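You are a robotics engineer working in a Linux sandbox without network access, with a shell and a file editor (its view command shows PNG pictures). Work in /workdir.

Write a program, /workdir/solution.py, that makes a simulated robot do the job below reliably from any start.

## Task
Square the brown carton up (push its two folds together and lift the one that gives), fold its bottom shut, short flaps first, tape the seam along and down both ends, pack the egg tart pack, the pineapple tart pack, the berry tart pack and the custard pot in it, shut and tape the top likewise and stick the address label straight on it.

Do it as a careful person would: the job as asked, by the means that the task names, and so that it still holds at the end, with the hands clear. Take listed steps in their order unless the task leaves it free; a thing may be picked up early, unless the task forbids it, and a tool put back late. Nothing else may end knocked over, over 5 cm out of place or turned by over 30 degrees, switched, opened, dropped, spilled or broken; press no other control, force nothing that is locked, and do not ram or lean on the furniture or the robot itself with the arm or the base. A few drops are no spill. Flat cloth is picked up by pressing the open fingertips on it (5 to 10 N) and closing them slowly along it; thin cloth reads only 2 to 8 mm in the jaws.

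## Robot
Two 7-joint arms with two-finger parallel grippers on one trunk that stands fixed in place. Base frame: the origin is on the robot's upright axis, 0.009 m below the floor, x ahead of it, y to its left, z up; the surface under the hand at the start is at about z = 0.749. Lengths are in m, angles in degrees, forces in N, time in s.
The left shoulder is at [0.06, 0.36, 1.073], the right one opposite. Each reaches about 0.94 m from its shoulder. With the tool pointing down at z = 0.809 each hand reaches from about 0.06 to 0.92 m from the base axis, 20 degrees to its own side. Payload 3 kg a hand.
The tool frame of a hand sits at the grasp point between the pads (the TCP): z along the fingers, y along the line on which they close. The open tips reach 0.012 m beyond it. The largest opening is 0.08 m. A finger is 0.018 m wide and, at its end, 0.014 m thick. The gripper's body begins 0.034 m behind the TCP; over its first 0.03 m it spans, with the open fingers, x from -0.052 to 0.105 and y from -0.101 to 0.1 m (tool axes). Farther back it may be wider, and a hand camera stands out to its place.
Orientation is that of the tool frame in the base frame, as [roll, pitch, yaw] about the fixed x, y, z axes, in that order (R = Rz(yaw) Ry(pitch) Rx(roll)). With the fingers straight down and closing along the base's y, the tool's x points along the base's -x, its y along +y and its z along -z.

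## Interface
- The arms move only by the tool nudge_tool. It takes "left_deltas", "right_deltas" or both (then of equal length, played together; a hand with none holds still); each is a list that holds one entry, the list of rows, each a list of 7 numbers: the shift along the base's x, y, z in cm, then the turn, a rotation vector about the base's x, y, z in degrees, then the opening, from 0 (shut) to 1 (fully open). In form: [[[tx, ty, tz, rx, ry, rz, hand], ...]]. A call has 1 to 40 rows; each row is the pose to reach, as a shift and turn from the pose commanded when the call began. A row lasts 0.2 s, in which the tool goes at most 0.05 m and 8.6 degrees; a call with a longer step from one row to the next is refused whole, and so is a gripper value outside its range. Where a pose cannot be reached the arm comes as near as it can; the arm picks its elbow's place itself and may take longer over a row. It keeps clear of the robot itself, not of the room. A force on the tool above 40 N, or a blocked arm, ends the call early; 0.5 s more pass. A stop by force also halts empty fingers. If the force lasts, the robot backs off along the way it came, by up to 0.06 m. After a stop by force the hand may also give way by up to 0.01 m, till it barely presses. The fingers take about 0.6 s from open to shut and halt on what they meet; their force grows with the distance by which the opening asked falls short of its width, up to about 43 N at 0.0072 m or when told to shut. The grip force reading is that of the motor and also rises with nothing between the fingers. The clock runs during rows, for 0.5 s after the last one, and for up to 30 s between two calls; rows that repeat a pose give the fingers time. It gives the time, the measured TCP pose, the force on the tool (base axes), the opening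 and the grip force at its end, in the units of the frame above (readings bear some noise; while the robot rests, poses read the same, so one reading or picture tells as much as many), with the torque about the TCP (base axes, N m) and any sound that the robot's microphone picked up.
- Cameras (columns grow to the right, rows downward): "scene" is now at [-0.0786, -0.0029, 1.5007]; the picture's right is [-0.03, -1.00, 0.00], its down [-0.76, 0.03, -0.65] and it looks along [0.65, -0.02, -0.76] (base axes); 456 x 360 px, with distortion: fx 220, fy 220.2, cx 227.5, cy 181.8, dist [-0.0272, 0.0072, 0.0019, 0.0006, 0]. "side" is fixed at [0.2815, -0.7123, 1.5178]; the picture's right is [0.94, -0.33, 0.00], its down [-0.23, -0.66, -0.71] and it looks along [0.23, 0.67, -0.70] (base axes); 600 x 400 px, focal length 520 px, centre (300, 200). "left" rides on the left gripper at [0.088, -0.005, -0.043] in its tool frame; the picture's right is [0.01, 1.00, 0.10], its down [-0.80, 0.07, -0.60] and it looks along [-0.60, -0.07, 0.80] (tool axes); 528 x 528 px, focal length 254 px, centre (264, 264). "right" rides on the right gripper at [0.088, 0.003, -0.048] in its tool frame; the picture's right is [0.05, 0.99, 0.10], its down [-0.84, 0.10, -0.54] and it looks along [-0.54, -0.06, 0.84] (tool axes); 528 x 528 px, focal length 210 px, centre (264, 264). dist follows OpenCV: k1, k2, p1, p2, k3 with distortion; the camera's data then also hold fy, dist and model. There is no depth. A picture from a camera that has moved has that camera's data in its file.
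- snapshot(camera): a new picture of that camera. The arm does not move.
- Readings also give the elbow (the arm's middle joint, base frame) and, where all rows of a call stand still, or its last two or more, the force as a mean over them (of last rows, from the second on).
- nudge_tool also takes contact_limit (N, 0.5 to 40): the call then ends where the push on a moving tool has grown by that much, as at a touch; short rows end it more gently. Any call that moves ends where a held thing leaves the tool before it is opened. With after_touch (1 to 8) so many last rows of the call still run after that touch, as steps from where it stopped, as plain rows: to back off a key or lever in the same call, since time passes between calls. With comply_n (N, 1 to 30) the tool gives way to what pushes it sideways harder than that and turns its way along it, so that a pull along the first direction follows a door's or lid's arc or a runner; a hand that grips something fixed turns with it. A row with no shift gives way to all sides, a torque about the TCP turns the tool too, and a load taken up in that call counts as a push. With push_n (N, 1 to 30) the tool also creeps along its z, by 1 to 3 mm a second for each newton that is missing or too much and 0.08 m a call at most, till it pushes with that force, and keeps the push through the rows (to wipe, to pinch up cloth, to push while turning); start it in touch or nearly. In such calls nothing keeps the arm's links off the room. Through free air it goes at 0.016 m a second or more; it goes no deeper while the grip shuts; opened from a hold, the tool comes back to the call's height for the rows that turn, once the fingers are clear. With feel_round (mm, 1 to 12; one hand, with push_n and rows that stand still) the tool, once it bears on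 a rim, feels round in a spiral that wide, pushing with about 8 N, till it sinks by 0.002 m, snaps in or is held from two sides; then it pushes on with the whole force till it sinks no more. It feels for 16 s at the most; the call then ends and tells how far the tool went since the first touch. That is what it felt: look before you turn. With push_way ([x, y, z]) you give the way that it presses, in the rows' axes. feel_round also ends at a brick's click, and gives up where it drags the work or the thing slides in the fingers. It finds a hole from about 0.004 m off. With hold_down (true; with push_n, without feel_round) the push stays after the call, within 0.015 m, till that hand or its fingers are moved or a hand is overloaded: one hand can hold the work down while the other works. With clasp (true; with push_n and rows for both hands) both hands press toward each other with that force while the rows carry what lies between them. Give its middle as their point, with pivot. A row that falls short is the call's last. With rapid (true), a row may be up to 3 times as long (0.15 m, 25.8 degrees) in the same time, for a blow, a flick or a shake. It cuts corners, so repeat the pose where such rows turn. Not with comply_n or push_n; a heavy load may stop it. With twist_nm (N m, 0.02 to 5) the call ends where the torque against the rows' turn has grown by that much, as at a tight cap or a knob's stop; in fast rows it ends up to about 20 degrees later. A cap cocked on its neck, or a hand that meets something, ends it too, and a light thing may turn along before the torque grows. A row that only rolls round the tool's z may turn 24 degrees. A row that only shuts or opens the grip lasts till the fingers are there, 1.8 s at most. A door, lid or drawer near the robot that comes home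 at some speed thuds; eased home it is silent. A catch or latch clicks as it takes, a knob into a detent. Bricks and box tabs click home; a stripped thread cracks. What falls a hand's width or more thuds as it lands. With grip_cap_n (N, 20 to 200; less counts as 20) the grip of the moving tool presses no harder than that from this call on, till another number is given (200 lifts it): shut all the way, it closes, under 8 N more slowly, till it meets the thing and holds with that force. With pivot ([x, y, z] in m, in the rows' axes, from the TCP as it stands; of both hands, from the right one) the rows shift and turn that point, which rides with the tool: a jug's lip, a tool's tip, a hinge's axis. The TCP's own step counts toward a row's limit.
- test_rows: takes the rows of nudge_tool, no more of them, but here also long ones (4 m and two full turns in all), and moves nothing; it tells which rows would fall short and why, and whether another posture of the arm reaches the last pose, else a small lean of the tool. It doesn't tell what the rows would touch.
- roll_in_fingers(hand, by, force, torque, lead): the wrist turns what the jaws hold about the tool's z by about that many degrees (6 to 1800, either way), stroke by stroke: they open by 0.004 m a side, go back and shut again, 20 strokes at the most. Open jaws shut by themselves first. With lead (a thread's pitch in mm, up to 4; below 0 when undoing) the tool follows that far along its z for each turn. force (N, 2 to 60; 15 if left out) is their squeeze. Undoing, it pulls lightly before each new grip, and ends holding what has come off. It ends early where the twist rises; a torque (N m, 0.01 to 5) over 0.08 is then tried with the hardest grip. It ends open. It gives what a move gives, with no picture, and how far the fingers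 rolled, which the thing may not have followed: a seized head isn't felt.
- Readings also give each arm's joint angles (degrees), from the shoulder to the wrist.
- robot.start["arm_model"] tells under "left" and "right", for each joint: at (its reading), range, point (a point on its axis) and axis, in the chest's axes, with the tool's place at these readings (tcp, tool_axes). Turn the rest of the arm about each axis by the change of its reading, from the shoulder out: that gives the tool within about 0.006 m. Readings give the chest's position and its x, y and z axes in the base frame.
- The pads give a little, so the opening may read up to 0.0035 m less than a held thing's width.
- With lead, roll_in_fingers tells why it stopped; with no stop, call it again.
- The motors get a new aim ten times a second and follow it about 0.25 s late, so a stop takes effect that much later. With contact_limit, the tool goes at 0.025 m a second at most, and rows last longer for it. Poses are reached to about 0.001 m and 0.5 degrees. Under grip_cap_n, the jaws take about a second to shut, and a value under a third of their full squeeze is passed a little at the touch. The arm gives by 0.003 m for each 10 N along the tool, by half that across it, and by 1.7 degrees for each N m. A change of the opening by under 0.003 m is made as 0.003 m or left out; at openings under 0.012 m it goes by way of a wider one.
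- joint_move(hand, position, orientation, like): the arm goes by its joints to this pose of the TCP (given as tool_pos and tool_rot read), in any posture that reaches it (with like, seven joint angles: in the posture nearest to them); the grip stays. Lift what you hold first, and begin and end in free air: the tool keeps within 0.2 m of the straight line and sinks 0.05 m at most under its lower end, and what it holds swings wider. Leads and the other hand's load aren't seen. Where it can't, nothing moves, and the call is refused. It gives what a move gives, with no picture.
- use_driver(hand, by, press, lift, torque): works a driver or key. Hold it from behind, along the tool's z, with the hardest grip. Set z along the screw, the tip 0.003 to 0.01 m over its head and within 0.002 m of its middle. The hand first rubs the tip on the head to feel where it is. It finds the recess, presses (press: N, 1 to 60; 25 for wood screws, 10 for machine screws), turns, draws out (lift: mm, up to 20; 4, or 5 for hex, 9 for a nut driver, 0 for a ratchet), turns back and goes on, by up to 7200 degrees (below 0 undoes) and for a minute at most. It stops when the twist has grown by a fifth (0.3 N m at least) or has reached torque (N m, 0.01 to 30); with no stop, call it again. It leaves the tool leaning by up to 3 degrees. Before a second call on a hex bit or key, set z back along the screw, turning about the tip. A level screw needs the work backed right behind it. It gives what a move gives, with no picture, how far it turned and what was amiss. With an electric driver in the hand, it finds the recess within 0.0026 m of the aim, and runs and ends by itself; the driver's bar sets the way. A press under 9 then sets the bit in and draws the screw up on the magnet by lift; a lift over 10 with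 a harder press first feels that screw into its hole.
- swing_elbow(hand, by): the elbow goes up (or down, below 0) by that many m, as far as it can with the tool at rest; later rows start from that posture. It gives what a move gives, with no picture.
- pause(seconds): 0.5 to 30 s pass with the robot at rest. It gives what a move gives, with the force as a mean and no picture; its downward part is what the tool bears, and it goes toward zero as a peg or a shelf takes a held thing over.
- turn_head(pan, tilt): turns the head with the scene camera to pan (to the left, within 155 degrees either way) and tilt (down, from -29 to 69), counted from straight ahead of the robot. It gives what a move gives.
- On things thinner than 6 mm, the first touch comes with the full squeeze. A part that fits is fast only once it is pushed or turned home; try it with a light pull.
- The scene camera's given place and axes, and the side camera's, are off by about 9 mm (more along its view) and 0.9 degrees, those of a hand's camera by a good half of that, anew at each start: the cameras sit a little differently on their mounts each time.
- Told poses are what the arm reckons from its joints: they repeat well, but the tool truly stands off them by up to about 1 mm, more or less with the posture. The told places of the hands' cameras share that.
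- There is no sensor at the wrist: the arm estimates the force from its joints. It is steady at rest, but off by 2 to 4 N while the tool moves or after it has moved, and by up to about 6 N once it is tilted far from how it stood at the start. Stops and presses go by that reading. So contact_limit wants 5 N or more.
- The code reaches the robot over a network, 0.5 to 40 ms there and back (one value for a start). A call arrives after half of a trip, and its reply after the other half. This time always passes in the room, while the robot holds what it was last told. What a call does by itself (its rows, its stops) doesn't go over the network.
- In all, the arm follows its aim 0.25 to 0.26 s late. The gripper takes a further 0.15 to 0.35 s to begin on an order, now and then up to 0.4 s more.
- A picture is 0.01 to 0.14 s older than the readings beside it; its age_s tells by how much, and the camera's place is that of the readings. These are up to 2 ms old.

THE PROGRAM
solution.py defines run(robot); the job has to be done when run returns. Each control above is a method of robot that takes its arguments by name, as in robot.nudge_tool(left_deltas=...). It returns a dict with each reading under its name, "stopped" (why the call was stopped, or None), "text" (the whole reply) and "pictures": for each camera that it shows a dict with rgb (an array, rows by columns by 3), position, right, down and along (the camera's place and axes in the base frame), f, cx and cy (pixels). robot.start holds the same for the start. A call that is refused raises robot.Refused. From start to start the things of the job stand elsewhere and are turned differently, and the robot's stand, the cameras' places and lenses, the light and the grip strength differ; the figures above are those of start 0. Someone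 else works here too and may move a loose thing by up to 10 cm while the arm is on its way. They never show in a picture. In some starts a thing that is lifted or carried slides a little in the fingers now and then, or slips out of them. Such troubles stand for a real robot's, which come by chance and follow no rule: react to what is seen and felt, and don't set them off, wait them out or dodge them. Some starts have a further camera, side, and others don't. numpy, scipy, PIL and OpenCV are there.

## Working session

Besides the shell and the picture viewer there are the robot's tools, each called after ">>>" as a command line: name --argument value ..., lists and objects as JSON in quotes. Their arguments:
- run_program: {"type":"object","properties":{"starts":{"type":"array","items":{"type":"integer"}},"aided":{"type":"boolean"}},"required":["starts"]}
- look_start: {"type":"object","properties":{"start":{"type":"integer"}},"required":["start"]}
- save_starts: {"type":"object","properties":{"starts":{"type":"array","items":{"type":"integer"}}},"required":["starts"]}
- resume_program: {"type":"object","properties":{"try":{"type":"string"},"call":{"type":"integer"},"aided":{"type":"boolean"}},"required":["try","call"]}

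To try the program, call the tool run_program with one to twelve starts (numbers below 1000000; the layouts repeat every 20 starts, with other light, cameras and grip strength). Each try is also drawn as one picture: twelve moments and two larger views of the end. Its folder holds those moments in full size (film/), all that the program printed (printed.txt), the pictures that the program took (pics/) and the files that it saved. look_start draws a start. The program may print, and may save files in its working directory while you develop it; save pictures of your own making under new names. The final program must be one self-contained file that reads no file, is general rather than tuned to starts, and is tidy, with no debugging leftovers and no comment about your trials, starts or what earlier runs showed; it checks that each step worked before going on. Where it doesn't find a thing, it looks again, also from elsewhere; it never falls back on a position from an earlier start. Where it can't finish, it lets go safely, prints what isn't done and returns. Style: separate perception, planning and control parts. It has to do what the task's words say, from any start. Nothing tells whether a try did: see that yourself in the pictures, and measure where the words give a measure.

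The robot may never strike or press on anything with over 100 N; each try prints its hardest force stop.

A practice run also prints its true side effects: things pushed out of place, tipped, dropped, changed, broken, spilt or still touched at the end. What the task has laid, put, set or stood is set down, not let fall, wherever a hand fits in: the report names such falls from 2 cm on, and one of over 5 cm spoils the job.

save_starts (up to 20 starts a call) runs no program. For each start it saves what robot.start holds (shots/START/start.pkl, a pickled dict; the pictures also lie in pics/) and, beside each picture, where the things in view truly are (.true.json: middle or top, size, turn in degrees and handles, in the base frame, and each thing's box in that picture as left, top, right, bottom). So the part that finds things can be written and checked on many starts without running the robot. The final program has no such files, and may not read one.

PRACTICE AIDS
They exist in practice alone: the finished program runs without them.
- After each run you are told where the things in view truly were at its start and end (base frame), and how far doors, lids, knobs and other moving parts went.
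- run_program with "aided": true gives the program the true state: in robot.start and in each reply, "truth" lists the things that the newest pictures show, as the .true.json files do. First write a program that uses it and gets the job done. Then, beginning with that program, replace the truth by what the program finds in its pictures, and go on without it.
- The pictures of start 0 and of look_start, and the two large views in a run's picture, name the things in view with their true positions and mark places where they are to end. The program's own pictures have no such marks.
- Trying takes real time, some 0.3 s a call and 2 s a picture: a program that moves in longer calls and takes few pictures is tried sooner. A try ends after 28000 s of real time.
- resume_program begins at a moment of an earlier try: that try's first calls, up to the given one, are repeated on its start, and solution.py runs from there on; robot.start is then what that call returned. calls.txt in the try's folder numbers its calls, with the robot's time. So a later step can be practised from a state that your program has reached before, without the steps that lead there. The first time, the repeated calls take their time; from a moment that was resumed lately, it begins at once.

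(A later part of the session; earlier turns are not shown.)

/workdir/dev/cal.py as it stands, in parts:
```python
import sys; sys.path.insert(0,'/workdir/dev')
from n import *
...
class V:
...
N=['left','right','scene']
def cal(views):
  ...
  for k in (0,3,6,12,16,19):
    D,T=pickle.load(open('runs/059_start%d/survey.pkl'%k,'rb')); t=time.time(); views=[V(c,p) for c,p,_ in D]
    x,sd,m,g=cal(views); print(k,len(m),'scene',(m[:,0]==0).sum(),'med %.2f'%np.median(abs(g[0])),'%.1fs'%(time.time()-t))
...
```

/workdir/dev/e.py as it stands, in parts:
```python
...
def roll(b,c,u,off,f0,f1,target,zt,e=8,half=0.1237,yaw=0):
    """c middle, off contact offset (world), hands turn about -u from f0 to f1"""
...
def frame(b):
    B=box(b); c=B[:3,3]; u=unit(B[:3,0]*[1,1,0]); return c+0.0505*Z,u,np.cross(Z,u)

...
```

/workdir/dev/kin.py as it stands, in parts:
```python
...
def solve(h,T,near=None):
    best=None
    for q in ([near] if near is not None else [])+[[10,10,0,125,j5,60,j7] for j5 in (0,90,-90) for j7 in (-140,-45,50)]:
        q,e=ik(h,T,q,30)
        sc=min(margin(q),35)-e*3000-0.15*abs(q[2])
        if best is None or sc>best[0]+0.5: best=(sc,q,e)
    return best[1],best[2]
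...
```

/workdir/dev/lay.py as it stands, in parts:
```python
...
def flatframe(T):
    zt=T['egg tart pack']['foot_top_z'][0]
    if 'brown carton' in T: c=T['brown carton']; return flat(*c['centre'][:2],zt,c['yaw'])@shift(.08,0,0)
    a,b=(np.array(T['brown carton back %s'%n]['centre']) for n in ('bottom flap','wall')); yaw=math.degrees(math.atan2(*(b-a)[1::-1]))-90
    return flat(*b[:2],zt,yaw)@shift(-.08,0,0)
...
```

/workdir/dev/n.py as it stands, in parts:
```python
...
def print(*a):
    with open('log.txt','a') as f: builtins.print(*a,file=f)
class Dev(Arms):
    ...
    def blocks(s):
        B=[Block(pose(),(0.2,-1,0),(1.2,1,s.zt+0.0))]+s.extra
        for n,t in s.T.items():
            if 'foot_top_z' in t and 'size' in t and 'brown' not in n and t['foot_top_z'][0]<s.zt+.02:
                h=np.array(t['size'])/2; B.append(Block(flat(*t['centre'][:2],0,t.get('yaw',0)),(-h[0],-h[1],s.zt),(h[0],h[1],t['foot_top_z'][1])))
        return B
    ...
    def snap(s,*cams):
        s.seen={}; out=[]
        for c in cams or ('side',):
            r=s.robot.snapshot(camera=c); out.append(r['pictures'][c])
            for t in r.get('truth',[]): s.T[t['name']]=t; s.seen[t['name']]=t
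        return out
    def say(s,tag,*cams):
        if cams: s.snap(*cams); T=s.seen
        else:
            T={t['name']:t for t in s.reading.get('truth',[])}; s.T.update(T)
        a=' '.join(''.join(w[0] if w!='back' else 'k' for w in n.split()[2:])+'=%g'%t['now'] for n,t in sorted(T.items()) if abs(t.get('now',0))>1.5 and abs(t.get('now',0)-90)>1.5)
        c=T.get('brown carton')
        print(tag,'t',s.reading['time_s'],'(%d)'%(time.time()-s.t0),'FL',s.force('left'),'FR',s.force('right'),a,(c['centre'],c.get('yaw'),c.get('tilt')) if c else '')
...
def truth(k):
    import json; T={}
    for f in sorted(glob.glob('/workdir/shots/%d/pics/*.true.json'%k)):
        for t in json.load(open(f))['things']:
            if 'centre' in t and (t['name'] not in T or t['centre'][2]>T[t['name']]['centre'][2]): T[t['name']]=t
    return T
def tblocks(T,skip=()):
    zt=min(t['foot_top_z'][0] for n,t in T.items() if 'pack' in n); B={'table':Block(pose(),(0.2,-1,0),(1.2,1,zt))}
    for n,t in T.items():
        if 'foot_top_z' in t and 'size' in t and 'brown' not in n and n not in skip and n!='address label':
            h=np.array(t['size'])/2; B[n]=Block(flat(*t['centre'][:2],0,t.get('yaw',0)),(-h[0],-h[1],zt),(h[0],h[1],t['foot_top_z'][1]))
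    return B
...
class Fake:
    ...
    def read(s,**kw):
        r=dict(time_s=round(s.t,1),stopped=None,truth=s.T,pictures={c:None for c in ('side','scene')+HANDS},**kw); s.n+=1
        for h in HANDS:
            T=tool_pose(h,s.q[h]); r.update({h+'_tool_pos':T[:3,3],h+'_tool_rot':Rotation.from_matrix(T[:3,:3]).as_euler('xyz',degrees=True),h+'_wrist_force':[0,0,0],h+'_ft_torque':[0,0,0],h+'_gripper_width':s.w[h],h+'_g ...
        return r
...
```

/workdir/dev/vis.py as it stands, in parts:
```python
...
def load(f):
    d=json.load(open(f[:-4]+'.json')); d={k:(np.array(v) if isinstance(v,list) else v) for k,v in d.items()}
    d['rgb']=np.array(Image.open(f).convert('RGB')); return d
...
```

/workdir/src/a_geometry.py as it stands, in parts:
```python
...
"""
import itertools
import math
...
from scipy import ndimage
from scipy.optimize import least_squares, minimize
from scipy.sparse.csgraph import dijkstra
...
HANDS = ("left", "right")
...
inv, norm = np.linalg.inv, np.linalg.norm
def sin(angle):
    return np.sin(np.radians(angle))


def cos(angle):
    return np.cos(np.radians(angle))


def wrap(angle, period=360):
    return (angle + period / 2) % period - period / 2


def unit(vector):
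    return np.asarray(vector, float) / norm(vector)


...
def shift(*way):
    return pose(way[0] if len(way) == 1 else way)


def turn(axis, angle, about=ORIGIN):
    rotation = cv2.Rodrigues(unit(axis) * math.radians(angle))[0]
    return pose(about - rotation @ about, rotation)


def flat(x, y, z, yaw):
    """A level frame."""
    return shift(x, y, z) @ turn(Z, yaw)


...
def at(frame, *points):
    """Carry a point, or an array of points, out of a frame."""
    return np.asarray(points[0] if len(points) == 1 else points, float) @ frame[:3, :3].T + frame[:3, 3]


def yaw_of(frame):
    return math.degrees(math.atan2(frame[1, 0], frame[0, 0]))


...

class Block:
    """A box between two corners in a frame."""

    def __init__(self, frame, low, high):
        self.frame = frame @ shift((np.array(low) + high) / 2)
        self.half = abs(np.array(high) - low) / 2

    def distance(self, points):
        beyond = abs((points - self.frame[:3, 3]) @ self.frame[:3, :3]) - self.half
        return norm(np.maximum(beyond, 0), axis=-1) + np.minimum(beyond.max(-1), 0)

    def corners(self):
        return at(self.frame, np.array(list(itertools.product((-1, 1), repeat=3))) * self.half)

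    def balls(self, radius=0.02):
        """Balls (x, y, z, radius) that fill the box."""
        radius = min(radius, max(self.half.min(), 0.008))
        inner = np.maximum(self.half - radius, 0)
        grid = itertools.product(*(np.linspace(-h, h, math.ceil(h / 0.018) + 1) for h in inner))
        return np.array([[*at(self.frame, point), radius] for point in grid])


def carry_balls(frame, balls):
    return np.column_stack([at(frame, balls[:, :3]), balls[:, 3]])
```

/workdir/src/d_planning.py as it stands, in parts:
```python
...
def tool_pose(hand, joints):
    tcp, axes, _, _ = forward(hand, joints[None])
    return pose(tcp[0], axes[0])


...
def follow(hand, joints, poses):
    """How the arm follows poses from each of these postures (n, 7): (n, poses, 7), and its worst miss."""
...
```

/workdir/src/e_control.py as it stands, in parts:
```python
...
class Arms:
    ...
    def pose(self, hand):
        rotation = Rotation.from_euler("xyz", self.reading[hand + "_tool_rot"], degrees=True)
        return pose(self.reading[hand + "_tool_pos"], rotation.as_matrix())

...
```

View /workdir/v/a.png

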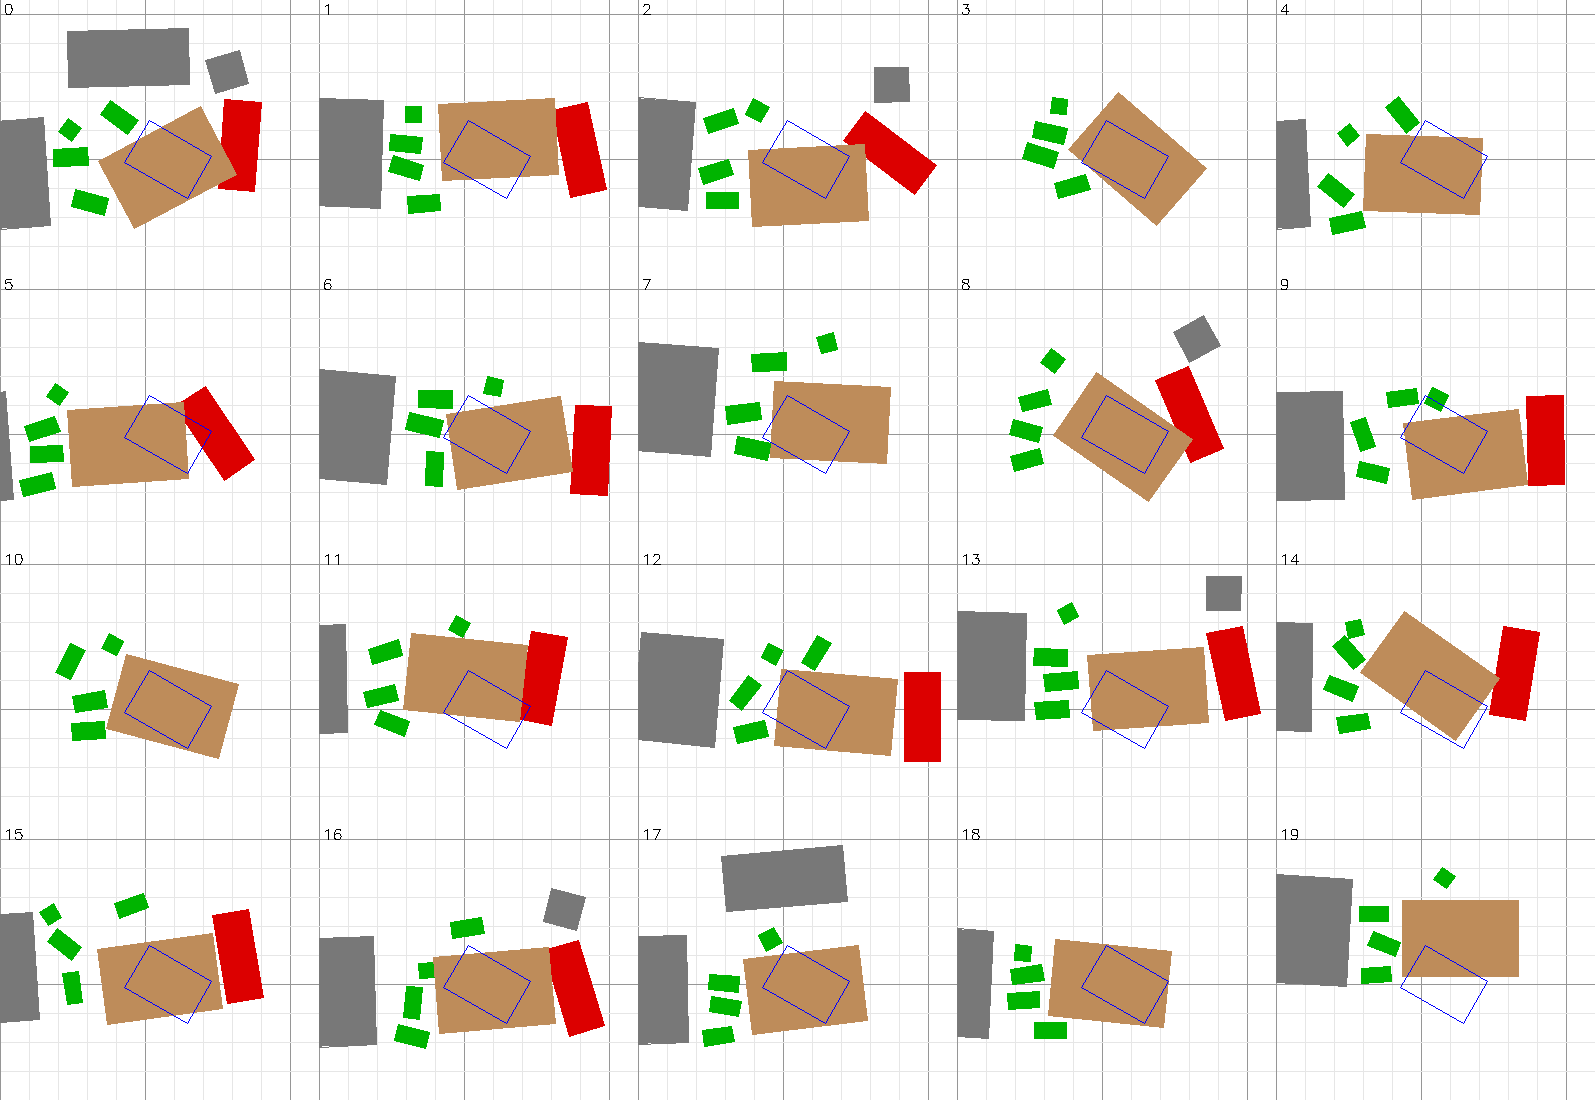

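```bash
cd /workdir && cat > dev/col.py <<'E'
import sys; sys.path.insert(0,'/workdir/dev')
from cal import *
def white(rgbs):
    p=np.vstack([r[::4,::4].reshape(-1,3) for r in rgbs]).astype(float); p=p[(p.sum(1)>np.median(p.sum(1)))&(p.max(1)<250)]; g=np.ones(3)
    for lim in (.4,.25,.15,.1):
        q=p/g; g=np.median((p/p.mean(1,keepdims=True))[1-q.min(1)/q.max(1)<lim],0)
    return g
S={}
def sample(k,views,T,zt):
    W={c:white([v.rgb for v in views if v.c==c]) for c in set(v.c for v in views)}
    P={}; gr=lambda a,b,z:np.array([(x,y,z) for x in np.linspace(*a,9) for y in np.linspace(*b,7)])
    for n,t in T.items():
        if 'centre' not in t: continue
        F=flat(*t['centre'][:2],zt,t.get('yaw',0))
        if 'pack' in n: P[n[:4]]=at(F,gr((-.045,.045),(-.02,.02),.02))
        if 'pot' in n: P['lid']=at(F,gr((-.012,.012),(-.012,.012),t['size'][2]))
        if n=='brown carton': P['card']=at(F,gr((-.1,.26),(-.11,.11),.01)); P['table']=at(F,gr((-.1,.26),(.15,.2),0))
        if 'gun' in n: P['handle']=at(F,gr((-.14,-.06),(-.022,-.014),.03)); P['roll']=at(F,np.array([(.034+.047*cos(a),.0075+.047*sin(a),.053) for a in range(0,360,6)]))
        if 'feeder' in n: P['feeder']=at(F,np.vstack([gr((s*.046,s*.052),(-.04,.04),.07) for s in (1,-1)]))
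        if n=='address label': P['label']=at(F,gr((-.03,.03),(-.05,.05),.075))
    for v in views:
        hsv=cv2.cvtColor(cv2.GaussianBlur((v.rgb/W[v.c]/255).astype(np.float32),(0,0),.7),cv2.COLOR_RGB2HSV)
        for n,p in P.items():
            q=at(inv(v.told),p)@v.K.T; u=(q[:,:2]/q[:,2:]).round().astype(int)
            if (q[:,2]>0).all() and (u>0).all() and (u<(hsv.shape[1],330)).all(): S.setdefault(n,[]).append(np.median(np.column_stack([wrap(hsv[u[:,1],u[:,0],0]-100)+100,hsv[u[:,1],u[:,0],1:]]),0))
for k in (0,3,6,12,16,19):
    D,T=pickle.load(open('runs/059_start%d/survey.pkl'%k,'rb')); views=[V(c,p) for c,p,_ in D]; x=cal(views)[0]
    for v in views: p=x[N.index(v.c)]; v.told=v.told@pose(p[:3]*.005,Rotation.from_rotvec(p[3:]*.5,degrees=True).as_matrix())
    sample(k,views,T,T['egg tart pack']['foot_top_z'][0]); print(k,[(n[:9],t['size']) for n,t in T.items() if 'size' in t and not any(w in n for w in ('brown','berry','pine','shirt'))])
for k in range(20):
    s=pickle.load(open('shots/%d/start.pkl'%k,'rb')); T=truth(k); sample(k,[V(c,s['pictures'][c]) for c in HANDS],T,T['egg tart pack']['foot_top_z'][0])
np.set_printoptions(precision=2)
for n,a in S.items(): q=np.percentile(a,[1,10,50,90,99],axis=0).T; print(n,len(a),q[0].round().astype(int),q[1],q[2])
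E
python3 dev/col.py | sed "s/'//g; s/, /,/g; s/0\././g"
```

```text
0 [(egg tart ,[.118,.06,.035]),(custard p,[.057,.057,.057]),(address l,[.076,.114,.0]),(red tape ,[.307,.125,.058]),(label fee,[.12,.118,.075]),(carton le,[.42,.193,.265]),(washing-u,[.078,.05,.225])]
3 [(egg tart ,[.112,.057,.032]),(custard p,[.054,.054,.054]),(address l,[.076,.114,.0]),(carton le,[.42,.193,.265]),(red tape ,[.307,.125,.058]),(label fee,[.12,.118,.075])]
6 [(egg tart ,[.119,.06,.035]),(custard p,[.059,.059,.059]),(address l,[.076,.114,.0]),(red tape ,[.307,.125,.058]),(carton le,[.42,.193,.265]),(label fee,[.12,.118,.075])]
12 [(egg tart ,[.109,.056,.034]),(custard p,[.056,.056,.056]),(address l,[.076,.114,.0]),(red tape ,[.307,.125,.058]),(carton le,[.42,.193,.265]),(label fee,[.12,.118,.075])]
16 [(egg tart ,[.11,.056,.036]),(custard p,[.053,.053,.053]),(address l,[.076,.114,.0]),(label fee,[.12,.118,.075]),(red tape ,[.307,.125,.058]),(carton le,[.42,.193,.265]),(spray bot,[.111,.058,.27])]
19 [(egg tart ,[.102,.052,.032]),(custard p,[.053,.053,.053]),(address l,[.076,.114,.0]),(red tape ,[.307,.125,.058])]
card 33 [27 29 31 34 35] [.34 .37 .39 .42 .44] [.37 .39 .44 .54 .57]
table 48 [139 147 162 178 183] [.18 .21 .25 .31 .33] [.24 .29 .33 .39 .51]
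egg  67 [40 42 45 49 51] [.45 .63 .71 .8  .84] [.48 .56 .67 .83 .91]
pine 74 [82 84 86 90 92] [.22 .42 .51 .57 .61] [.44 .49 .58 .74 .86]
berr 70 [-25 -23 -18 -13 -10] [.37 .4  .44 .47 .49] [.45 .51 .61 .76 .82]
lid 71 [212 214 217 219 222] [.39 .5  .58 .62 .66] [.34 .38 .47 .56 .61]
label 14 [ 21 118 220 233 246] [.01 .02 .04 .07 .08] [.5  .51 .62 .73 .94]
handle 17 [-7 -6  2  7  8] [.53 .58 .66 .72 .74] [.32 .36 .45 .57 .74]
roll 27 [25 26 29 34 35] [.51 .58 .68 .75 .76] [.35 .38 .48 .55 .65]
feeder 9 [197 205 215 219 220] [.08 .09 .14 .18 .2 ] [.15 .17 .19 .25 .28]
```

```bash
cd /workdir && python3 - <<'E'
s=open('src/a_geometry.py').read()
a=s.index("class Block:"); z=s.index("def carry_balls")
s=s[:a]+'''BOX_CORNERS = np.array(list(itertools.product((-1, 1), repeat=3)))
DRUM_CORNERS = np.array([(cos(angle), sin(angle), z) for angle in range(0, 360, 15) for z in (-1, 1)])


class Block:
    """A box between two corners in a frame, or the upright drum that fits in it."""

    def __init__(self, frame, low, high, drum=False):
        self.frame = frame @ shift((np.array(low) + high) / 2)
        self.half, self.drum = abs(np.array(high) - low) / 2, drum

    def distance(self, points):
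        inside = abs((points - self.frame[:3, 3]) @ self.frame[:3, :3])
        beyond = inside - self.half
        if self.drum:
            beyond = np.stack([norm(inside[..., :2], axis=-1) - self.half[0], beyond[..., 2]], -1)
        return norm(np.maximum(beyond, 0), axis=-1) + np.minimum(beyond.max(-1), 0)

    def corners(self):
        return at(self.frame, (DRUM_CORNERS if self.drum else BOX_CORNERS) * self.half)

    def points(self, pitch, inset=0.0):
        """A grid of points that fills the block."""
        inner = np.maximum(self.half - inset, 0)
        grid = np.array(list(itertools.product(*(np.linspace(-h, h, math.ceil(2 * h / pitch) + 1) for h in inner))))
        if self.drum:
            grid[:, :2] *= inner[0] / np.maximum(norm(grid[:, :2], axis=1, keepdims=True), inner[0])
        return at(self.frame, grid)

    def balls(self):
        """Balls (x, y, z, radius) that fill the block."""
        radius = np.clip(self.half.min(), 0.006, 0.016)
        return np.insert(self.points(0.036, radius), 3, radius, axis=1)


'''+s[z:]
s=s.replace("import itertools","import copy\nimport itertools").replace("least_squares, minimize","least_squares")
open('src/a_geometry.py','w').write(s)
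E
cat > src/b_models.py <<'E'
# ======================================================================================
# The things
# ======================================================================================

class Thing:
    """A thing with a frame under its middle, and measures from which its blocks follow."""
    SHIFTS, TURNS = {"x": X, "y": Y, "z": Z}, {"roll": X, "pitch": Y, "yaw": Z}
    period = 180    # the least turn after which it looks the same

    def __init__(self, name, colour, **measures):
        self.name, self.colour, self.measures, self.frame = name, colour, measures, pose()

    def __getitem__(self, measure):
        return self.measures[measure]

    def blocks(self):
        half = self["length"] / 2, self["width"] / 2
        return [Block(self.frame, (-half[0], -half[1], 0), (*half, self["height"]))]

    def coloured_blocks(self):
        return self.blocks()

    def balls(self):
        return np.vstack([block.balls() for block in self.blocks()])

    def but(self, frame=None, **measures):
        """A copy with another frame or other measures."""
        twin = copy.copy(self)
        twin.frame, twin.measures = self.frame if frame is None else frame, {**self.measures, **measures}
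        return twin

    def varied(self, name, steps):
        """A copy with one freedom or measure changed by so many mm or degrees."""
        if name in self.SHIFTS:
            return self.but(self.frame @ shift(self.SHIFTS[name] * steps / 1000))
        if name in self.TURNS:
            return self.but(self.frame @ turn(self.TURNS[name], steps))
        return self.but(**{name: self[name] + steps / (1000 if name in ("length", "width", "height") else 1)})

    def become(self, twin):
        self.frame, self.measures = twin.frame, twin.measures


class Pack(Thing):
    def __init__(self, name, colour):
        super().__init__(name, colour, length=0.111, width=0.056, height=0.034)


class Pot(Thing):
    period = 15

    def __init__(self):
        super().__init__("custard pot", "blue", width=0.056)

    def __getitem__(self, measure):
        return self.measures["width"]    # it is as tall as it is wide

    def blocks(self, bottom=0.0):
        radius = self["width"] / 2
        return [Block(self.frame, (-radius, -radius, bottom), (radius, radius, self["height"]), drum=True)]

    def coloured_blocks(self):
        return self.blocks(self["height"] - 0.006)


class Gun(Thing):
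    """The tape gun on its side, x toward the roller that presses the tape on."""
    period = 360
    MIDDLE, ROLLER = 0.029, np.array([0.141, -0.05, 0.029])

    def __init__(self):
        super().__init__("tape gun", "red to orange")

    def blocks(self):
        return [Block(self.frame, (-0.153, -0.029, 0.015), (-0.033, -0.007, 0.043)),
                Block(self.frame, (-0.021, -0.0475, 0.005), (0.089, 0.0625, 0.054), drum=True),
                Block(self.frame, (0.019, -0.0075, 0), (0.049, 0.0225, 0.058), drum=True),
                Block(self.frame, (0.08, -0.0625, 0), (0.154, -0.02, 0.055))]

    def coloured_blocks(self):
        return self.blocks()[:2]


class Feeder(Thing):
    period = 90

    def __init__(self):
        super().__init__("label feeder", "dark", length=0.119, width=0.119, height=0.074)


class Label(Thing):
    def __init__(self):
        super().__init__("address label", "white", length=0.114, width=0.076, height=0.0002)


class Blank(Thing):
    """The carton while it lies flat, x from fold to fold."""
    FOLD = 0.2

    def __init__(self):
        super().__init__("flat carton", "brown", length=0.396, width=0.262, height=0.012)

    def blocks(self):
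        return super().blocks() + [Block(self.frame, (-self.FOLD, -0.05, 0), (self.FOLD, 0.05, self["height"]))]


class Carton(Thing):
    """The opened carton, x along its seams.

    `tip` is its turn about x: 0 upright, -90 with its top toward +y, -180 bottom up. `skew` is how far it is
    out of square. The flaps are named by their end and side; 0 is in line with the wall, 90 is shut.
    """
    HALF = np.array([0.1237, 0.0837])
    BOARD, WALL, FLAP = 0.004, 0.101, 0.08
    SIDES = {"+x": 0, "+y": 90, "-x": 180, "-y": 270}

    def __init__(self):
        flaps = {end + side: 0 for end in ("bottom", "top") for side in self.SIDES}
        super().__init__("carton", "brown", tip=-90, skew=0, **flaps)

    def _boards(self, middle):
        boards = []
        for side, angle in self.SIDES.items():
            short = side[1] == "x"
            way = turn(Z, angle)[:3, 0] * (self.HALF[int(not short)] - self.BOARD / 2)
            skew = turn(Z, self["skew"])
            wall = middle @ (shift(way) @ skew if short else shift(at(skew, way))) @ turn(Z, angle)
            corner = np.array([self.BOARD / 2, self.HALF[int(short)] - self.BOARD, self.WALL / 2])
            boards.append(Block(wall, -corner, corner))
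            for end, over in (("top", 0), ("bottom", 180)):
                hinge = wall @ turn(X, over) @ shift(0, 0, corner[2] - short * self.BOARD) @ turn(Y, self[end + side])
                half = corner[0], corner[1] - short * 0.003
                boards.append(Block(hinge, (-half[0], -half[1], 0), (*half, self.FLAP)))
        return boards

    def middle(self):
        """The frame in the middle between its walls, z toward its top."""
        tipped = turn(X, self["tip"])
        return self.frame @ shift(0, 0, -min(board.corners()[:, 2].min() for board in self._boards(tipped))) @ tipped

    def blocks(self):
        return self._boards(self.middle())

    def deck(self):
        """The level frame in the middle of its upper face, flaps shut."""
        rise = (self.WALL + self.BOARD) / 2 if self["tip"] % 180 == 0 else self.HALF[1]
        return pose(self.middle()[:3, 3] + rise * Z, self.frame[:3, :3])


E
cat > src/c_perception.py <<'E'
# ======================================================================================
# Perception
# ======================================================================================

CAMERAS = ("left", "right", "scene")
COLOURS = {  # hue, saturation, and brightness in proportion to the table's
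    "table": ((115, 200), (0.13, 0.6), (0, 9)), "brown": ((12, 48), (0.22, 1), (0, 9)),
    "yellow": ((36, 62), (0.48, 1), (0, 9)), "lime": ((62, 108), (0.25, 1), (0, 9)),
    "pink": ((-45, -4), (0.25, 0.62), (0, 9)), "blue": ((203, 240), (0.32, 1), (0, 9)),
    "red to orange": ((-14, 39), (0.5, 1), (0, 9)), "white": ((-80, 280), (0, 0.14), (1.3, 9)),
    "dark": ((-80, 280), (0, 0.3), (0, 0.75))}
CELL = 0.01
TABLE_GRID = np.stack(np.meshgrid(np.arange(0.15, 1.25, CELL), np.arange(-0.8, 0.7, CELL), [0.0], indexing="ij"), -1)[:, :, 0]


class View:
    """A picture without distortion, its camera's frame, and what the robot's own hand covers of it."""

    def __init__(self, camera, picture, hand_blocks):
        self.camera, self.rgb, self.masks = camera, picture["rgb"], {}
        self.lens = np.array([[picture["f"], 0, picture["cx"] - 0.5],
                              [0, picture.get("fy", picture["f"]), picture["cy"] - 0.5], [0, 0, 1]])
        if "dist" in picture:
            self.rgb = cv2.undistort(self.rgb, self.lens, np.array(picture["dist"]))
        axes = np.column_stack([picture["right"], picture["down"], picture["along"]])
        self.told = self.frame = pose(picture["position"], Rotation.from_matrix(axes).as_matrix())
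        self.covered = self.silhouette(hand_blocks)

    def correct(self, mount, white):
        self.frame = self.told @ mount
        self.smooth = cv2.GaussianBlur((self.rgb / white).astype(np.float32), (0, 0), 0.7)
        self.hsv = cv2.cvtColor(self.smooth, cv2.COLOR_RGB2HSV)
        self.hsv[..., 0] = wrap(self.hsv[..., 0] - 100) + 100
        self.masks = {}

    def mask(self, colour):
        if colour not in self.masks:
            low, high = np.array(COLOURS[colour], float).T
            mask = cv2.inRange(self.hsv, low, high) > 0
            self.masks[colour] = mask if colour == "table" else ndimage.binary_fill_holes(mask & ~self.covered)
        return self.masks[colour]

    def project(self, points):
        seen = (points - self.frame[:3, 3]) @ self.frame[:3, :3]
        return seen[..., :2] / np.maximum(seen[..., 2:], 0.002) * self.lens.diagonal()[:2] + self.lens[:2, 2]

    def silhouette(self, blocks):
        mask = np.zeros(self.rgb.shape[:2], np.uint8)
        for block in blocks:
            hull = cv2.convexHull((self.project(block.corners()).clip(-9000, 9000) * 4).astype(np.int32))
            cv2.fillConvexPoly(mask, hull, 1, shift=2)
        return mask > 0

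    def distance(self, block):
        return norm(block.frame[:3, 3] - self.frame[:3, 3])


def pick(mask, pixels):
    """A mask's values at pixels, False outside the picture."""
    column, row = np.moveaxis((pixels + 1.5).clip(0, np.array(mask.shape[::-1]) + 1).astype(int), -1, 0)
    return np.pad(mask, 1)[row, column]


def white_balance(views):
    """The colour that a camera gives to a grey as bright as the table."""
    pixels = np.vstack([view.rgb[::4, ::4].reshape(-1, 3) for view in views]) + 0.5
    bright, white = pixels[(pixels.sum(1) > np.median(pixels.sum(1))) & (pixels.max(1) < 250)], np.ones(3)
    for limit in (0.4, 0.25, 0.15, 0.1):
        grey = bright[(bright / white).min(1) > (1 - limit) * (bright / white).max(1)]
        white = np.median(grey / grey.mean(1, keepdims=True), axis=0)
    hue, saturation, value = cv2.cvtColor((pixels / white).astype(np.float32)[None], cv2.COLOR_RGB2HSV)[0].T
    return white * np.median(value[(abs(hue - 160) < 35) & (saturation > 0.15) & (value > 30)])


def match_features(views):
    """Pairs of rays that seem to show one spot: the numbers of their views (n, 2) and the rays (n, 2, 3)."""
    rays, looks = [], []
    for view in views:
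        finder = cv2.SIFT_create(900, contrastThreshold=0.015, enable_precise_upscale=True)
        spots, look = finder.detectAndCompute(cv2.cvtColor(view.rgb, cv2.COLOR_RGB2GRAY), np.uint8(~view.covered))
        rays.append([unit(inv(view.lens) @ (*spot.pt, 1)) for spot in spots])
        looks.append(np.sqrt(look / look.sum(1, keepdims=True)))
    matches = [((i, j), (rays[i][best.queryIdx], rays[j][best.trainIdx]))
               for i, j in itertools.combinations(range(len(views)), 2)
               for best, second in cv2.BFMatcher().knnMatch(looks[i], looks[j], k=2) if best.distance < 0.78 * second.distance]
    return map(np.array, zip(*matches))


def calibrate(views):
    """How each camera truly sits against its told place: so that matched rays meet."""
    def mounts(errors):
        return {camera: pose(error[:3] * 0.005, Rotation.from_rotvec(error[3:] * 0.5, degrees=True).as_matrix())
                for camera, error in zip(CAMERAS, errors.reshape(-1, 6))}

    def misses(errors):
        mount = mounts(errors)
        frames = np.array([view.told @ mount[view.camera] for view in views])[pairs]
        first, second = np.einsum("nkij,nkj->kni", frames[..., :3, :3], rays)
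        across, base = np.cross(first, second), frames[:, 1, :3, 3] - frames[:, 0, :3, 3]
        spread = norm(across, axis=1) + 1e-9
        ranges = [(np.cross(base, ray) * across).sum(1) / spread ** 2 for ray in (second, first)]
        return 230 * (base * across).sum(1) / spread / np.hypot(*ranges), (np.minimum(*ranges) > 0.12) & (spread > 0.05)

    pairs, rays = match_features(views)
    errors = np.zeros(6 * len(CAMERAS))
    for gate in (15, 4, 1.5):
        miss, plausible = misses(errors)
        good = plausible & (abs(miss) < gate)
        errors = least_squares(lambda e: np.append(misses(e)[0][good], 0.3 * e), errors, loss="cauchy", f_scale=gate / 4).x
    return mounts(errors)


def colour_share(views, colour, points):
    """For each point, in which part of the views that could show it it has this colour."""
    shown, coloured = 0.0, 0.0
    for view in views:
        pixels = view.project(points)
        shown, coloured = shown + pick(~view.covered, pixels), coloured + pick(view.mask(colour), pixels)
    return coloured / np.maximum(shown, (len(views) + 3) / 4)


def guess(thing, views, places):
    """Copies of a thing at those of the places, and turned so, that its colour is seen all over it; best first."""
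    points = np.vstack([block.points(block.half.max() / 2, 0.004) for block in thing.but(pose()).coloured_blocks()])
    points = points[np.random.default_rng(0).permutation(len(points))[:60]]
    core = points[np.argsort(norm(points[:, :2], axis=1))[:5]]
    places = places[np.argsort(-colour_share(views, thing.colour, places[:, None] + core).mean(1))[:1500]]
    yaws = yaw_of(thing.frame) + wrap(np.arange(0, thing.period, 15), thing.period)
    scores = np.array([colour_share(views, thing.colour, places[:, None] + at(turn(Z, yaw), points)).mean(1) for yaw in yaws])
    for _ in range(3):
        if scores.max() > 0.3:
            i, j = np.unravel_index(scores.argmax(), scores.shape)
            yield thing.but(flat(*places[j], yaws[i]))
            scores[np.ix_(abs(wrap(yaws - yaws[i], thing.period)) < 40, norm(places - places[j], axis=1) < 0.05)] = 0


def outline(view, blocks, hidden):
    """Points along the outline that blocks show, as mixes of their corners, and the outward normals there."""
    corners = [block.corners() for block in blocks]
    pixels, one = view.project(np.vstack(corners)), np.eye(sum(map(len, corners)))
    ahead = (np.vstack(corners) - view.frame[:3, 3]) @ view.frame[:3, 2] > 0.02
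    mixes, normals = [one[:0]], [pixels[:0]]
    for numbers in np.split(np.arange(len(one)), np.cumsum([len(part) for part in corners])[:-1]):
        ring = numbers[cv2.convexHull(np.float32(pixels[numbers]), returnPoints=False)[:, 0]]
        for i, j in zip(ring, np.roll(ring, -1)):
            way = pixels[j] - pixels[i]
            count = min(round(norm(way) / 4), 40)
            if count and ahead[i] and ahead[j]:
                part = (np.arange(count)[:, None] + 0.5) / count
                mixes.append(one[i] * (1 - part) + one[j] * part)
                normals.append(np.tile(unit((way[1], -way[0])), (count, 1)))
    mixes, normals = np.vstack(mixes), np.vstack(normals)
    spots = view.project(mixes @ np.vstack(corners))
    shape = cv2.morphologyEx(np.uint8(view.silhouette(blocks)), cv2.MORPH_CLOSE, np.ones((5, 5))) > 0
    free = pick(~(shape | hidden), spots + 3 * normals) & pick(~hidden, spots - 3 * normals)
    return mixes[free], normals[free]


def find_edges(view, colour, spots, normals, reach):
    """How many pixels along each normal the colour ends; NaN where it doesn't within reach."""
    steps = np.arange(-reach - 3, reach + 4)
    lines = np.float32(spots[:, None] + steps[:, None] * normals[:, None])
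    ending = ndimage.correlate1d(np.float32(pick(view.mask(colour), lines)), (1, 1, 1, 0, -1, -1, -1), axis=1)
    contrast = norm(np.gradient(cv2.remap(view.smooth, lines, None, cv2.INTER_LINEAR, borderMode=cv2.BORDER_REPLICATE), axis=1), axis=2)
    score = ((ending >= 2) * contrast * (1 - 0.5 * abs(steps) / reach))[:, 3:-3]
    best = score.argmax(1) + 3
    before, peak, after = (contrast[np.arange(len(spots)), best + k] for k in (-1, 0, 1))
    fraction = ((after - before) / np.maximum(4 * peak - 2 * before - 2 * after, 1e-6)).clip(-1, 1)
    return np.where(score.max(1) > 0, steps[best] + fraction, np.nan)


def fit(thing, views, freedoms, others=(), reaches=(0.025, 0.015, 0.008, 0.004, 0.004)):
    """A copy of the thing whose outline lies on the pictures' edges, and the part of the outline that does."""
    def corners_of(twin):
        return np.vstack([block.corners() for block in twin.coloured_blocks()])

    nearest = [min(map(view.distance, thing.coloured_blocks())) for view in views]
    hidden = [view.covered | view.silhouette([block for block in others if view.distance(block) < near])
              for view, near in zip(views, nearest)]
    for reach in reaches:
        blocks, corners = thing.coloured_blocks(), corners_of(thing)
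        variants = np.array([corners_of(thing.varied(name, 1)) for name in freedoms])
        slopes, gaps = [np.zeros((0, len(freedoms)))], [np.zeros(0)]
        for view, near, mask in zip(views, nearest, hidden):
            mixes, normals = outline(view, blocks, mask)
            if len(mixes):
                spots = view.project(mixes @ corners)
                gaps.append(find_edges(view, thing.colour, spots, normals, max(2, round(reach * view.lens[0, 0] / near))))
                slopes.append(((view.project(mixes @ variants) - spots) * normals).sum(2).T)
        slopes, gaps, change = np.vstack(slopes), np.nan_to_num(np.hstack(gaps), nan=1e4), np.zeros(len(freedoms))
        for scale in np.geomspace(reach * 400, reach * 150, 6):
            weighted = slopes.T / (1 + ((gaps - slopes @ change) / scale) ** 2) * (gaps < 1e3)
            change = np.linalg.solve(weighted @ slopes + 0.05 * np.eye(len(freedoms)), weighted @ gaps)
        for name, steps in zip(freedoms, change):
            thing = thing.varied(name, steps)
    return thing, (abs(gaps - slopes @ change) < 2).sum() / (len(gaps) + 4)


class Surroundings:
    """The table top, and whatever stands on or beside it without being part of the job.

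    Space counts as taken unless a picture shows the table or a known thing through it.
    """
    LAYERS, SIDE_PILE = 32, 0.06

    def __init__(self, views, height, known):
        self.origin, cells = TABLE_GRID[0, 0] + height * Z, TABLE_GRID + height * Z
        green = [ndimage.binary_opening(view.mask("table") & ~view.covered) for view in views]
        bare = np.any([pick(mask, view.project(cells)) for view, mask in zip(views, green)], axis=0)
        under = np.min([block.distance(TABLE_GRID + block.frame[2, 3] * Z) for block in known], axis=0) < 0.015
        parts = ndimage.label(ndimage.binary_opening((colour_share(views, "table", cells) > 0.4) | under))[0]
        seen = (parts == np.bincount(parts[parts > 0]).argmax()) & bare
        top = cv2.fillConvexPoly(np.zeros(bare.shape, np.uint8), cv2.convexHull(cv2.findNonZero(np.uint8(seen))), 1) > 0
        self.edge_distance = (ndimage.distance_transform_edt(top) - ndimage.distance_transform_edt(~top)) * CELL
        behind = np.maximum.accumulate(top, axis=0)
        doubtful = ndimage.binary_opening(ndimage.binary_erosion(behind, border_value=1) & ~bare & ~under, np.ones((3, 3)))
        stacks = cells[doubtful][:, None] + np.arange(self.LAYERS)[:, None] * CELL * Z
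        empty = np.any([pick(mask | view.silhouette(known), view.project(stacks)) for view, mask in zip(views, green)], axis=0)
        taken = np.zeros(bare.shape + (self.LAYERS + 14,), bool)
        taken[doubtful, :self.LAYERS] = np.maximum.accumulate(~empty[:, ::-1], axis=1)[:, ::-1]
        beside = np.maximum.accumulate(behind, axis=1) & ~ndimage.binary_dilation(behind, iterations=2)
        taken[beside, :round(self.SIDE_PILE / CELL)] = True
        self.field = (ndimage.distance_transform_edt(~taken) - 0.5) * CELL

    def _look_up(self, field, points):
        index = np.moveaxis((points - self.origin)[..., :field.ndim] / CELL, -1, 0)
        return ndimage.map_coordinates(field, index, order=1, mode="nearest")

    def distance(self, points):
        return self._look_up(self.field, points)

    def inside_edge(self, points):
        """How far points lie within the table's edge."""
        return self._look_up(self.edge_distance, points)


E
cat > dev/ptest.py <<'E'
import sys; sys.path.insert(0,'/workdir/dev')
from n import *
import builtins; print=builtins.print
def handblocks(F,w): return [Block(F,(-.025,-.1,-.06),(.025,.1,-.032))]+[Block(F,(-.013,s*(w/2-.004),z0),(.013,s*(w/2+o),z1)) for s in (-1,1) for o,z0,z1 in ((.02,-.02,.016),(.034,-.04,-.012))]
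def load(k):
    D,T=pickle.load(open('/workdir/runs/059_start%d/survey.pkl'%k,'rb'))
    views=[View(c,p,handblocks(tool_pose(c,q[c]),.08) if c in HANDS else []) for c,p,q in D]; M=calibrate(views)
    for c in CAMERAS:
        W=white_balance([v for v in views if v.camera==c])
        for v in views:
            if v.camera==c: v.correct(M[c],W)
    return views,T
def draw(v,things):
    im=cv2.resize((v.smooth*90).clip(0,255).astype(np.uint8)[...,::-1],None,fx=2,fy=2)
    for t in things:
        B=t.coloured_blocks(); m,n=outline(v,B,v.covered)
        for p in v.project(m@np.vstack([b.corners() for b in B])): cv2.circle(im,tuple(((p+.5)*2).astype(int).tolist()),1,(0,0,255),-1)
    im[cv2.resize(np.uint8(v.covered),None,fx=2,fy=2)>0]//=2
    return im
if __name__=='__main__':
  maps=[]
  for k in map(int,sys.argv[1:]):
    t0=time.time(); views,T=load(k); zt=T['brown carton']['centre'][2]-.002; z=.74; found=[]
    for th,free,off,dy in ((Blank(),('z','length','width','height'),.08,0),(Pack('egg tart pack','yellow'),('length','width','height'),0,0),(Pack('pineapple tart pack','lime'),('length','width','height'),0,0),(Pack('berry tart pack','pink'),('length','width','height'),0,0),(Pot(),('width','z'),0,0),(Gun(),('z',),0,0),(Feeder(),('length','width','height'),0,90),(Label(),('z','length','width'),0,90)):
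        P=TABLE_GRID.reshape(-1,3)+(z+.075*isinstance(th,Label))*Z; P=P[P[:,1]<.36]
        if isinstance(th,Label): P=P[norm(P-found[-1].frame[:3,3],axis=1)<.09]
        th.frame=flat(0,0,0,-90); R=[fit(g,views,('x','y','yaw')+free,[b for f in found for b in f.blocks() if not isinstance(f,(Blank,Feeder))]) for g in guess(th,views,P)]
        f,sc=max(R,key=lambda r:r[1]); found.append(f); z=zt
        t=T.get('brown carton' if off else th.name)
        if t: e=1000*at(inv(flat(*t['centre'][:2],zt,t['yaw'])@shift(off,0,0)),f.frame[:3,3]); print(k,th.name[:5],' '.join('%.2f'%r[1] for r in R),e.round(1),'%.1f'%wrap(yaw_of(f.frame)-t['yaw']-dy,th.period),(1000*(np.array(list(f.measures.values()))-(t['size'][:len(f.measures)] if isinstance(f,(Pack,Pot)) else 0))).round(1))
    S=Surroundings(views,zt,[b for f in found for b in f.blocks()]); print('%.1fs'%(time.time()-t0))
    maps.append(cv2.resize(np.uint8(np.dstack([(S.field<0).sum(2)*7]*2+[(S.edge_distance>0)*120]))[::-1,::-1],None,fx=3,fy=3,interpolation=0))
  cv2.imwrite('/workdir/v/a.png',np.hstack([draw(views[i],found) for i in (2,7)])[:820]); cv2.imwrite('/workdir/v/b.png',np.vstack([np.hstack(maps[i:i+3]) for i in range(0,len(maps),3)]))
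E
python3 dev/ptest.py 0 12 16
```

```text
0 flat  0.79 0.31 0.40 [ 1.2 -1.   8.4] -0.4 [396.6 264.6   2.6]
0 egg t 0.90 0.22 0.27 [ 0.6 -0.2  0. ] -0.2 [-1.  -1.1  0.4]
0 pinea 0.95 0.95 0.58 [-0.1  0.2  0. ] 0.6 [-0.5 -0.9  0.7]
0 berry 0.80 0.76 0.36 [ 0.4 -0.9  0. ] 0.0 [-0.7 -0.7  0.3]
0 custa 0.98 [ 0.2 -0.6 -0.3] -4.9 [-0.1]
0 label 0.13 0.09 0.09 [-396.7 -554.9    0. ] -24.4 [148.4 129.3  75. ]Traceback (most recent call last):
  File "/workdir/dev/ptest.py", line 28, in <module>
    f,sc=max(R,key=lambda r:r[1]); found.append(f); z=zt
         ~~~^^^^^^^^^^^^^^^^^^^^^
ValueError: max() iterable argument is empty
```

```bash
cd /workdir && python3 - <<'E'
s=open('src/c_perception.py').read()
a=s.index("class Surroundings:")
s=s[:a]+'''def find_table(views, height):
    """Which cells of the grid belong to the table top."""
    green = ndimage.binary_opening(colour_share(views, "table", TABLE_GRID + height * Z) > 0.45)
    parts = ndimage.label(ndimage.binary_dilation(green, iterations=5))[0] * green
    hull = cv2.convexHull(cv2.findNonZero(np.uint8(parts == np.bincount(parts[green]).argmax())))
    return cv2.fillConvexPoly(np.zeros(green.shape, np.uint8), hull, 1) > 0


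def look_up(field, points):
    """The values of a field that is kept on the table grid, level or in layers from the table up."""
    index = np.moveaxis((points - TABLE_GRID[0, 0])[..., :field.ndim] / CELL, -1, 0)
    return ndimage.map_coordinates(field, index, order=1, mode="nearest")


class Clutter:
    """Whatever stands on or beside the table without being part of the job.

    Space counts as taken unless a picture shows the table or a known thing through it.
    """
    LAYERS, SIDE_LAYERS = 30, 6

    def __init__(self, views, top, height, known):
        self.height, cells = height, TABLE_GRID + height * Z
        green = [ndimage.binary_opening(view.mask("table") & ~view.covered) for view in views]
        bare = np.any([pick(mask, view.project(cells)) for view, mask in zip(views, green)], axis=0)
        under = np.min([block.distance(TABLE_GRID + block.frame[2, 3] * Z) for block in known], axis=0) < 0.015
        top = np.maximum.accumulate(top, axis=0)
        doubtful = ndimage.binary_opening(ndimage.binary_erosion(top, border_value=1) & ~bare & ~under, np.ones((3, 3)))
        stacks = cells[doubtful][:, None] + np.arange(self.LAYERS)[:, None] * CELL * Z
        empty = np.any([pick(mask | view.silhouette(known), view.project(stacks)) for view, mask in zip(views, green)], axis=0)
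        taken = np.zeros(top.shape + (self.LAYERS + 14,), bool)
        taken[doubtful, :self.LAYERS] = np.maximum.accumulate(~empty[:, ::-1], axis=1)[:, ::-1]
        taken[np.maximum.accumulate(top, axis=1) & ~ndimage.binary_dilation(top, iterations=2), :self.SIDE_LAYERS] = True
        self.field = (ndimage.distance_transform_edt(~taken) - 0.5) * CELL

    def distance(self, points):
        return look_up(self.field, points - self.height * Z)


'''
open('src/c_perception.py','w').write(s)
s=open('dev/ptest.py').read()
s=s.replace("found=[]\n","found=[]; top=find_table(views,z)\n").replace("P=TABLE_GRID.reshape(-1,3)+","P=TABLE_GRID[top]+").replace("; P=P[P[:,1]<.36]","").replace("Surroundings(views,zt,","Clutter(views,top,zt,").replace("(S.edge_distance>0)*120","top*120").replace("else th.name)","else th.name.replace('tape','red tape'))")
open('dev/ptest.py','w').write(s)
E
python3 dev/ptest.py 0 3 6 12 19 16 | sed 's/  */ /g; s/0\.\([0-9][0-9]\)/.\1/g'
```

```text
0 flat .79 .31 .40 [ 1.2 -1. 8.4] -0.4 [396.6 264.6 2.6]
0 egg t .90 .22 .27 [ 0.6 -0.2 0. ] -0.2 [-1. -1.1 0.4]
0 pinea .95 .95 .58 [-0.1 0.2 0. ] 0.6 [-0.5 -0.9 0.7]
0 berry .80 .76 .36 [ 0.4 -0.9 0. ] 0.0 [-0.7 -0.7 0.3]
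0 custa .98 [ 0.2 -0.6 -0.3] -4.9 [-0.1]
0 tape .76 .57 .24 [2.8 1.6 1.1] 1.1 []
0 label .20 .22 .18 [-50.5 30.7 0. ] -29.8 [116.1 141. 60.5]
0 addre .98 .98 .23 [ 0.2 -0. 76.3] -89.9 [ 77.2 116.5 0.2]
5.6s
3 flat .08 .87 .40 [ 1.5 -0.9 6.4] 0.0 [394.9 262.7 5.9]
3 egg t .81 .78 .82 [-0.2 -0.6 0. ] -0.5 [-1.7 -0.7 0.7]
3 pinea .83 .28 .29 [-0.3 -0.6 0. ] 0.5 [-1. -0.7 0.3]
3 berry .88 .90 .20 [-0.9 -1. 0. ] 0.3 [-0.9 -0.8 0.6]
3 custa .98 [ 0.2 -1.1 4.2] 1.2 [-2.4]
3 tape .80 .52 .63 [2.3 0.8 0.6] 0.8 []
3 label .38 .42 .22 [ -0. -12.1 0. ] 32.7 [138.6 122.7 77.9]
3 addre .94 .90 .93 [ 1.6 2.2 75. ] -0.1 [118.4 78.1 0.2]
5.4s
6 flat .32 .81 .32 [1.8 3.1 2.8] 0.7 [395.3 257. 9.1]
6 egg t .99 .98 .18 [-1.2 0.3 0. ] -0.1 [-1.1 -0.1 -0.2]
6 pinea .87 .87 .39 [-1.2 -0.8 0. ] 0.3 [-1.8 -0.3 0.7]
6 berry .84 .84 .82 [1.2 1.8 0. ] -0.3 [-1. -0.9 0.3]
6 custa .98 .09 [0.5 0.5 0.4] -1.8 [-0.7]
6 tape .68 .54 .23 [2.8 1.4 2.1] -0.3 []
6 label .46 .58 .71 [0.3 7.5 0. ] -0.5 [116. 112.2 75.9]
6 addre .95 .95 .95 [-0.4 1.1 76.2] -0.4 [118.6 75.2 0.2]
5.6s
12 flat .38 .17 .34 [78.2 -0.1 11.7] -0.2 [412.2 262.6 1. ]
12 egg t .88 .84 .91 [-0.2 0.4 0. ] 0.2 [-0.3 -1.2 0. ]
12 pinea .91 .91 .32 [-0. -1. 0.] -0.5 [-0.9 -1.2 0.3]
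12 berry .91 .95 .29 [-0.5 0.9 0. ] -0.2 [-0.3 -0.9 -0.6]
12 custa .98 [0.1 0.7 4. ] -4.2 [-2.8]
12 tape .59 .78 .23 [3.1 3.6 0. ] -0.1 []
12 label .28 .37 .23 [-20.5 -3. 0. ] -15.8 [121.4 120.7 78.4]
12 addre .96 .96 .68 [-0.9 0.4 74.2] -0.9 [116.1 78. 0.2]
5.3s
19 flat .85 .37 .39 [2.5 1. 7.7] 0.3 [397.2 263.7 3.7]
19 egg t .81 .61 .81 [ 0.8 -1. 0. ] 0.2 [-1.3 -0.8 -0.2]
19 pinea .90 .91 .62 [0.8 0.9 0. ] 0.5 [-1.3 -3.6 -0. ]
19 berry .92 .92 .91 [ 0.5 -0.6 0. ] 0.3 [-0.8 -0.5 -0.9]
19 custa .97 [-0.7 -0.3 0.2] 4.6 [0.1]
19 tape .71 .62 .42 [1.9 0.7 1.1] 0.6 []
19 addre .92 .92 .92 [ 3.1 0.2 75.4] 0.5 [116.1 79.1 0.2]
5.2s
16 flat .38 .78 .35 [1.1 2. 7. ] 0.0 [394. 261.5 2.6]
16 egg t .88 .28 .26 [-1.7 -3. 0. ] 0.2 [-2.2 -1.9 0.9]
16 pinea .88 .88 .23 [ 1.4 -1.5 0. ] -0.1 [-2.1 -2.2 1.2]
16 berry .97 .98 .23 [-0.8 0.3 0. ] 0.0 [-2. -1.5 1.2]
16 custa .96 [-1.9 0.1 0.9] -4.7 [-0.9]
16 tape .60 .38 .28 [5.7 2.7 1.2] 1.6 []
16 label .82 .20 .26 [-1.8 4.6 0. ] -0.2 [117.6 105.7 74.3]
16 addre .97 .25 .97 [-1.7 0.3 75.6] 0.0 [115. 76. 0.2]
5.4s
```

```bash
cd /workdir && python3 -c "
import cv2,numpy as np
a=cv2.resize(cv2.imread('v/a.png'),None,fx=.7,fy=.7,interpolation=cv2.INTER_AREA); b=cv2.imread('v/b.png'); b=cv2.resize(b,(a.shape[1],int(b.shape[0]*a.shape[1]/b.shape[1]*.8))); cv2.imwrite('v/m.png',np.vstack([a,b]))"
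```

```text
(no output)
```

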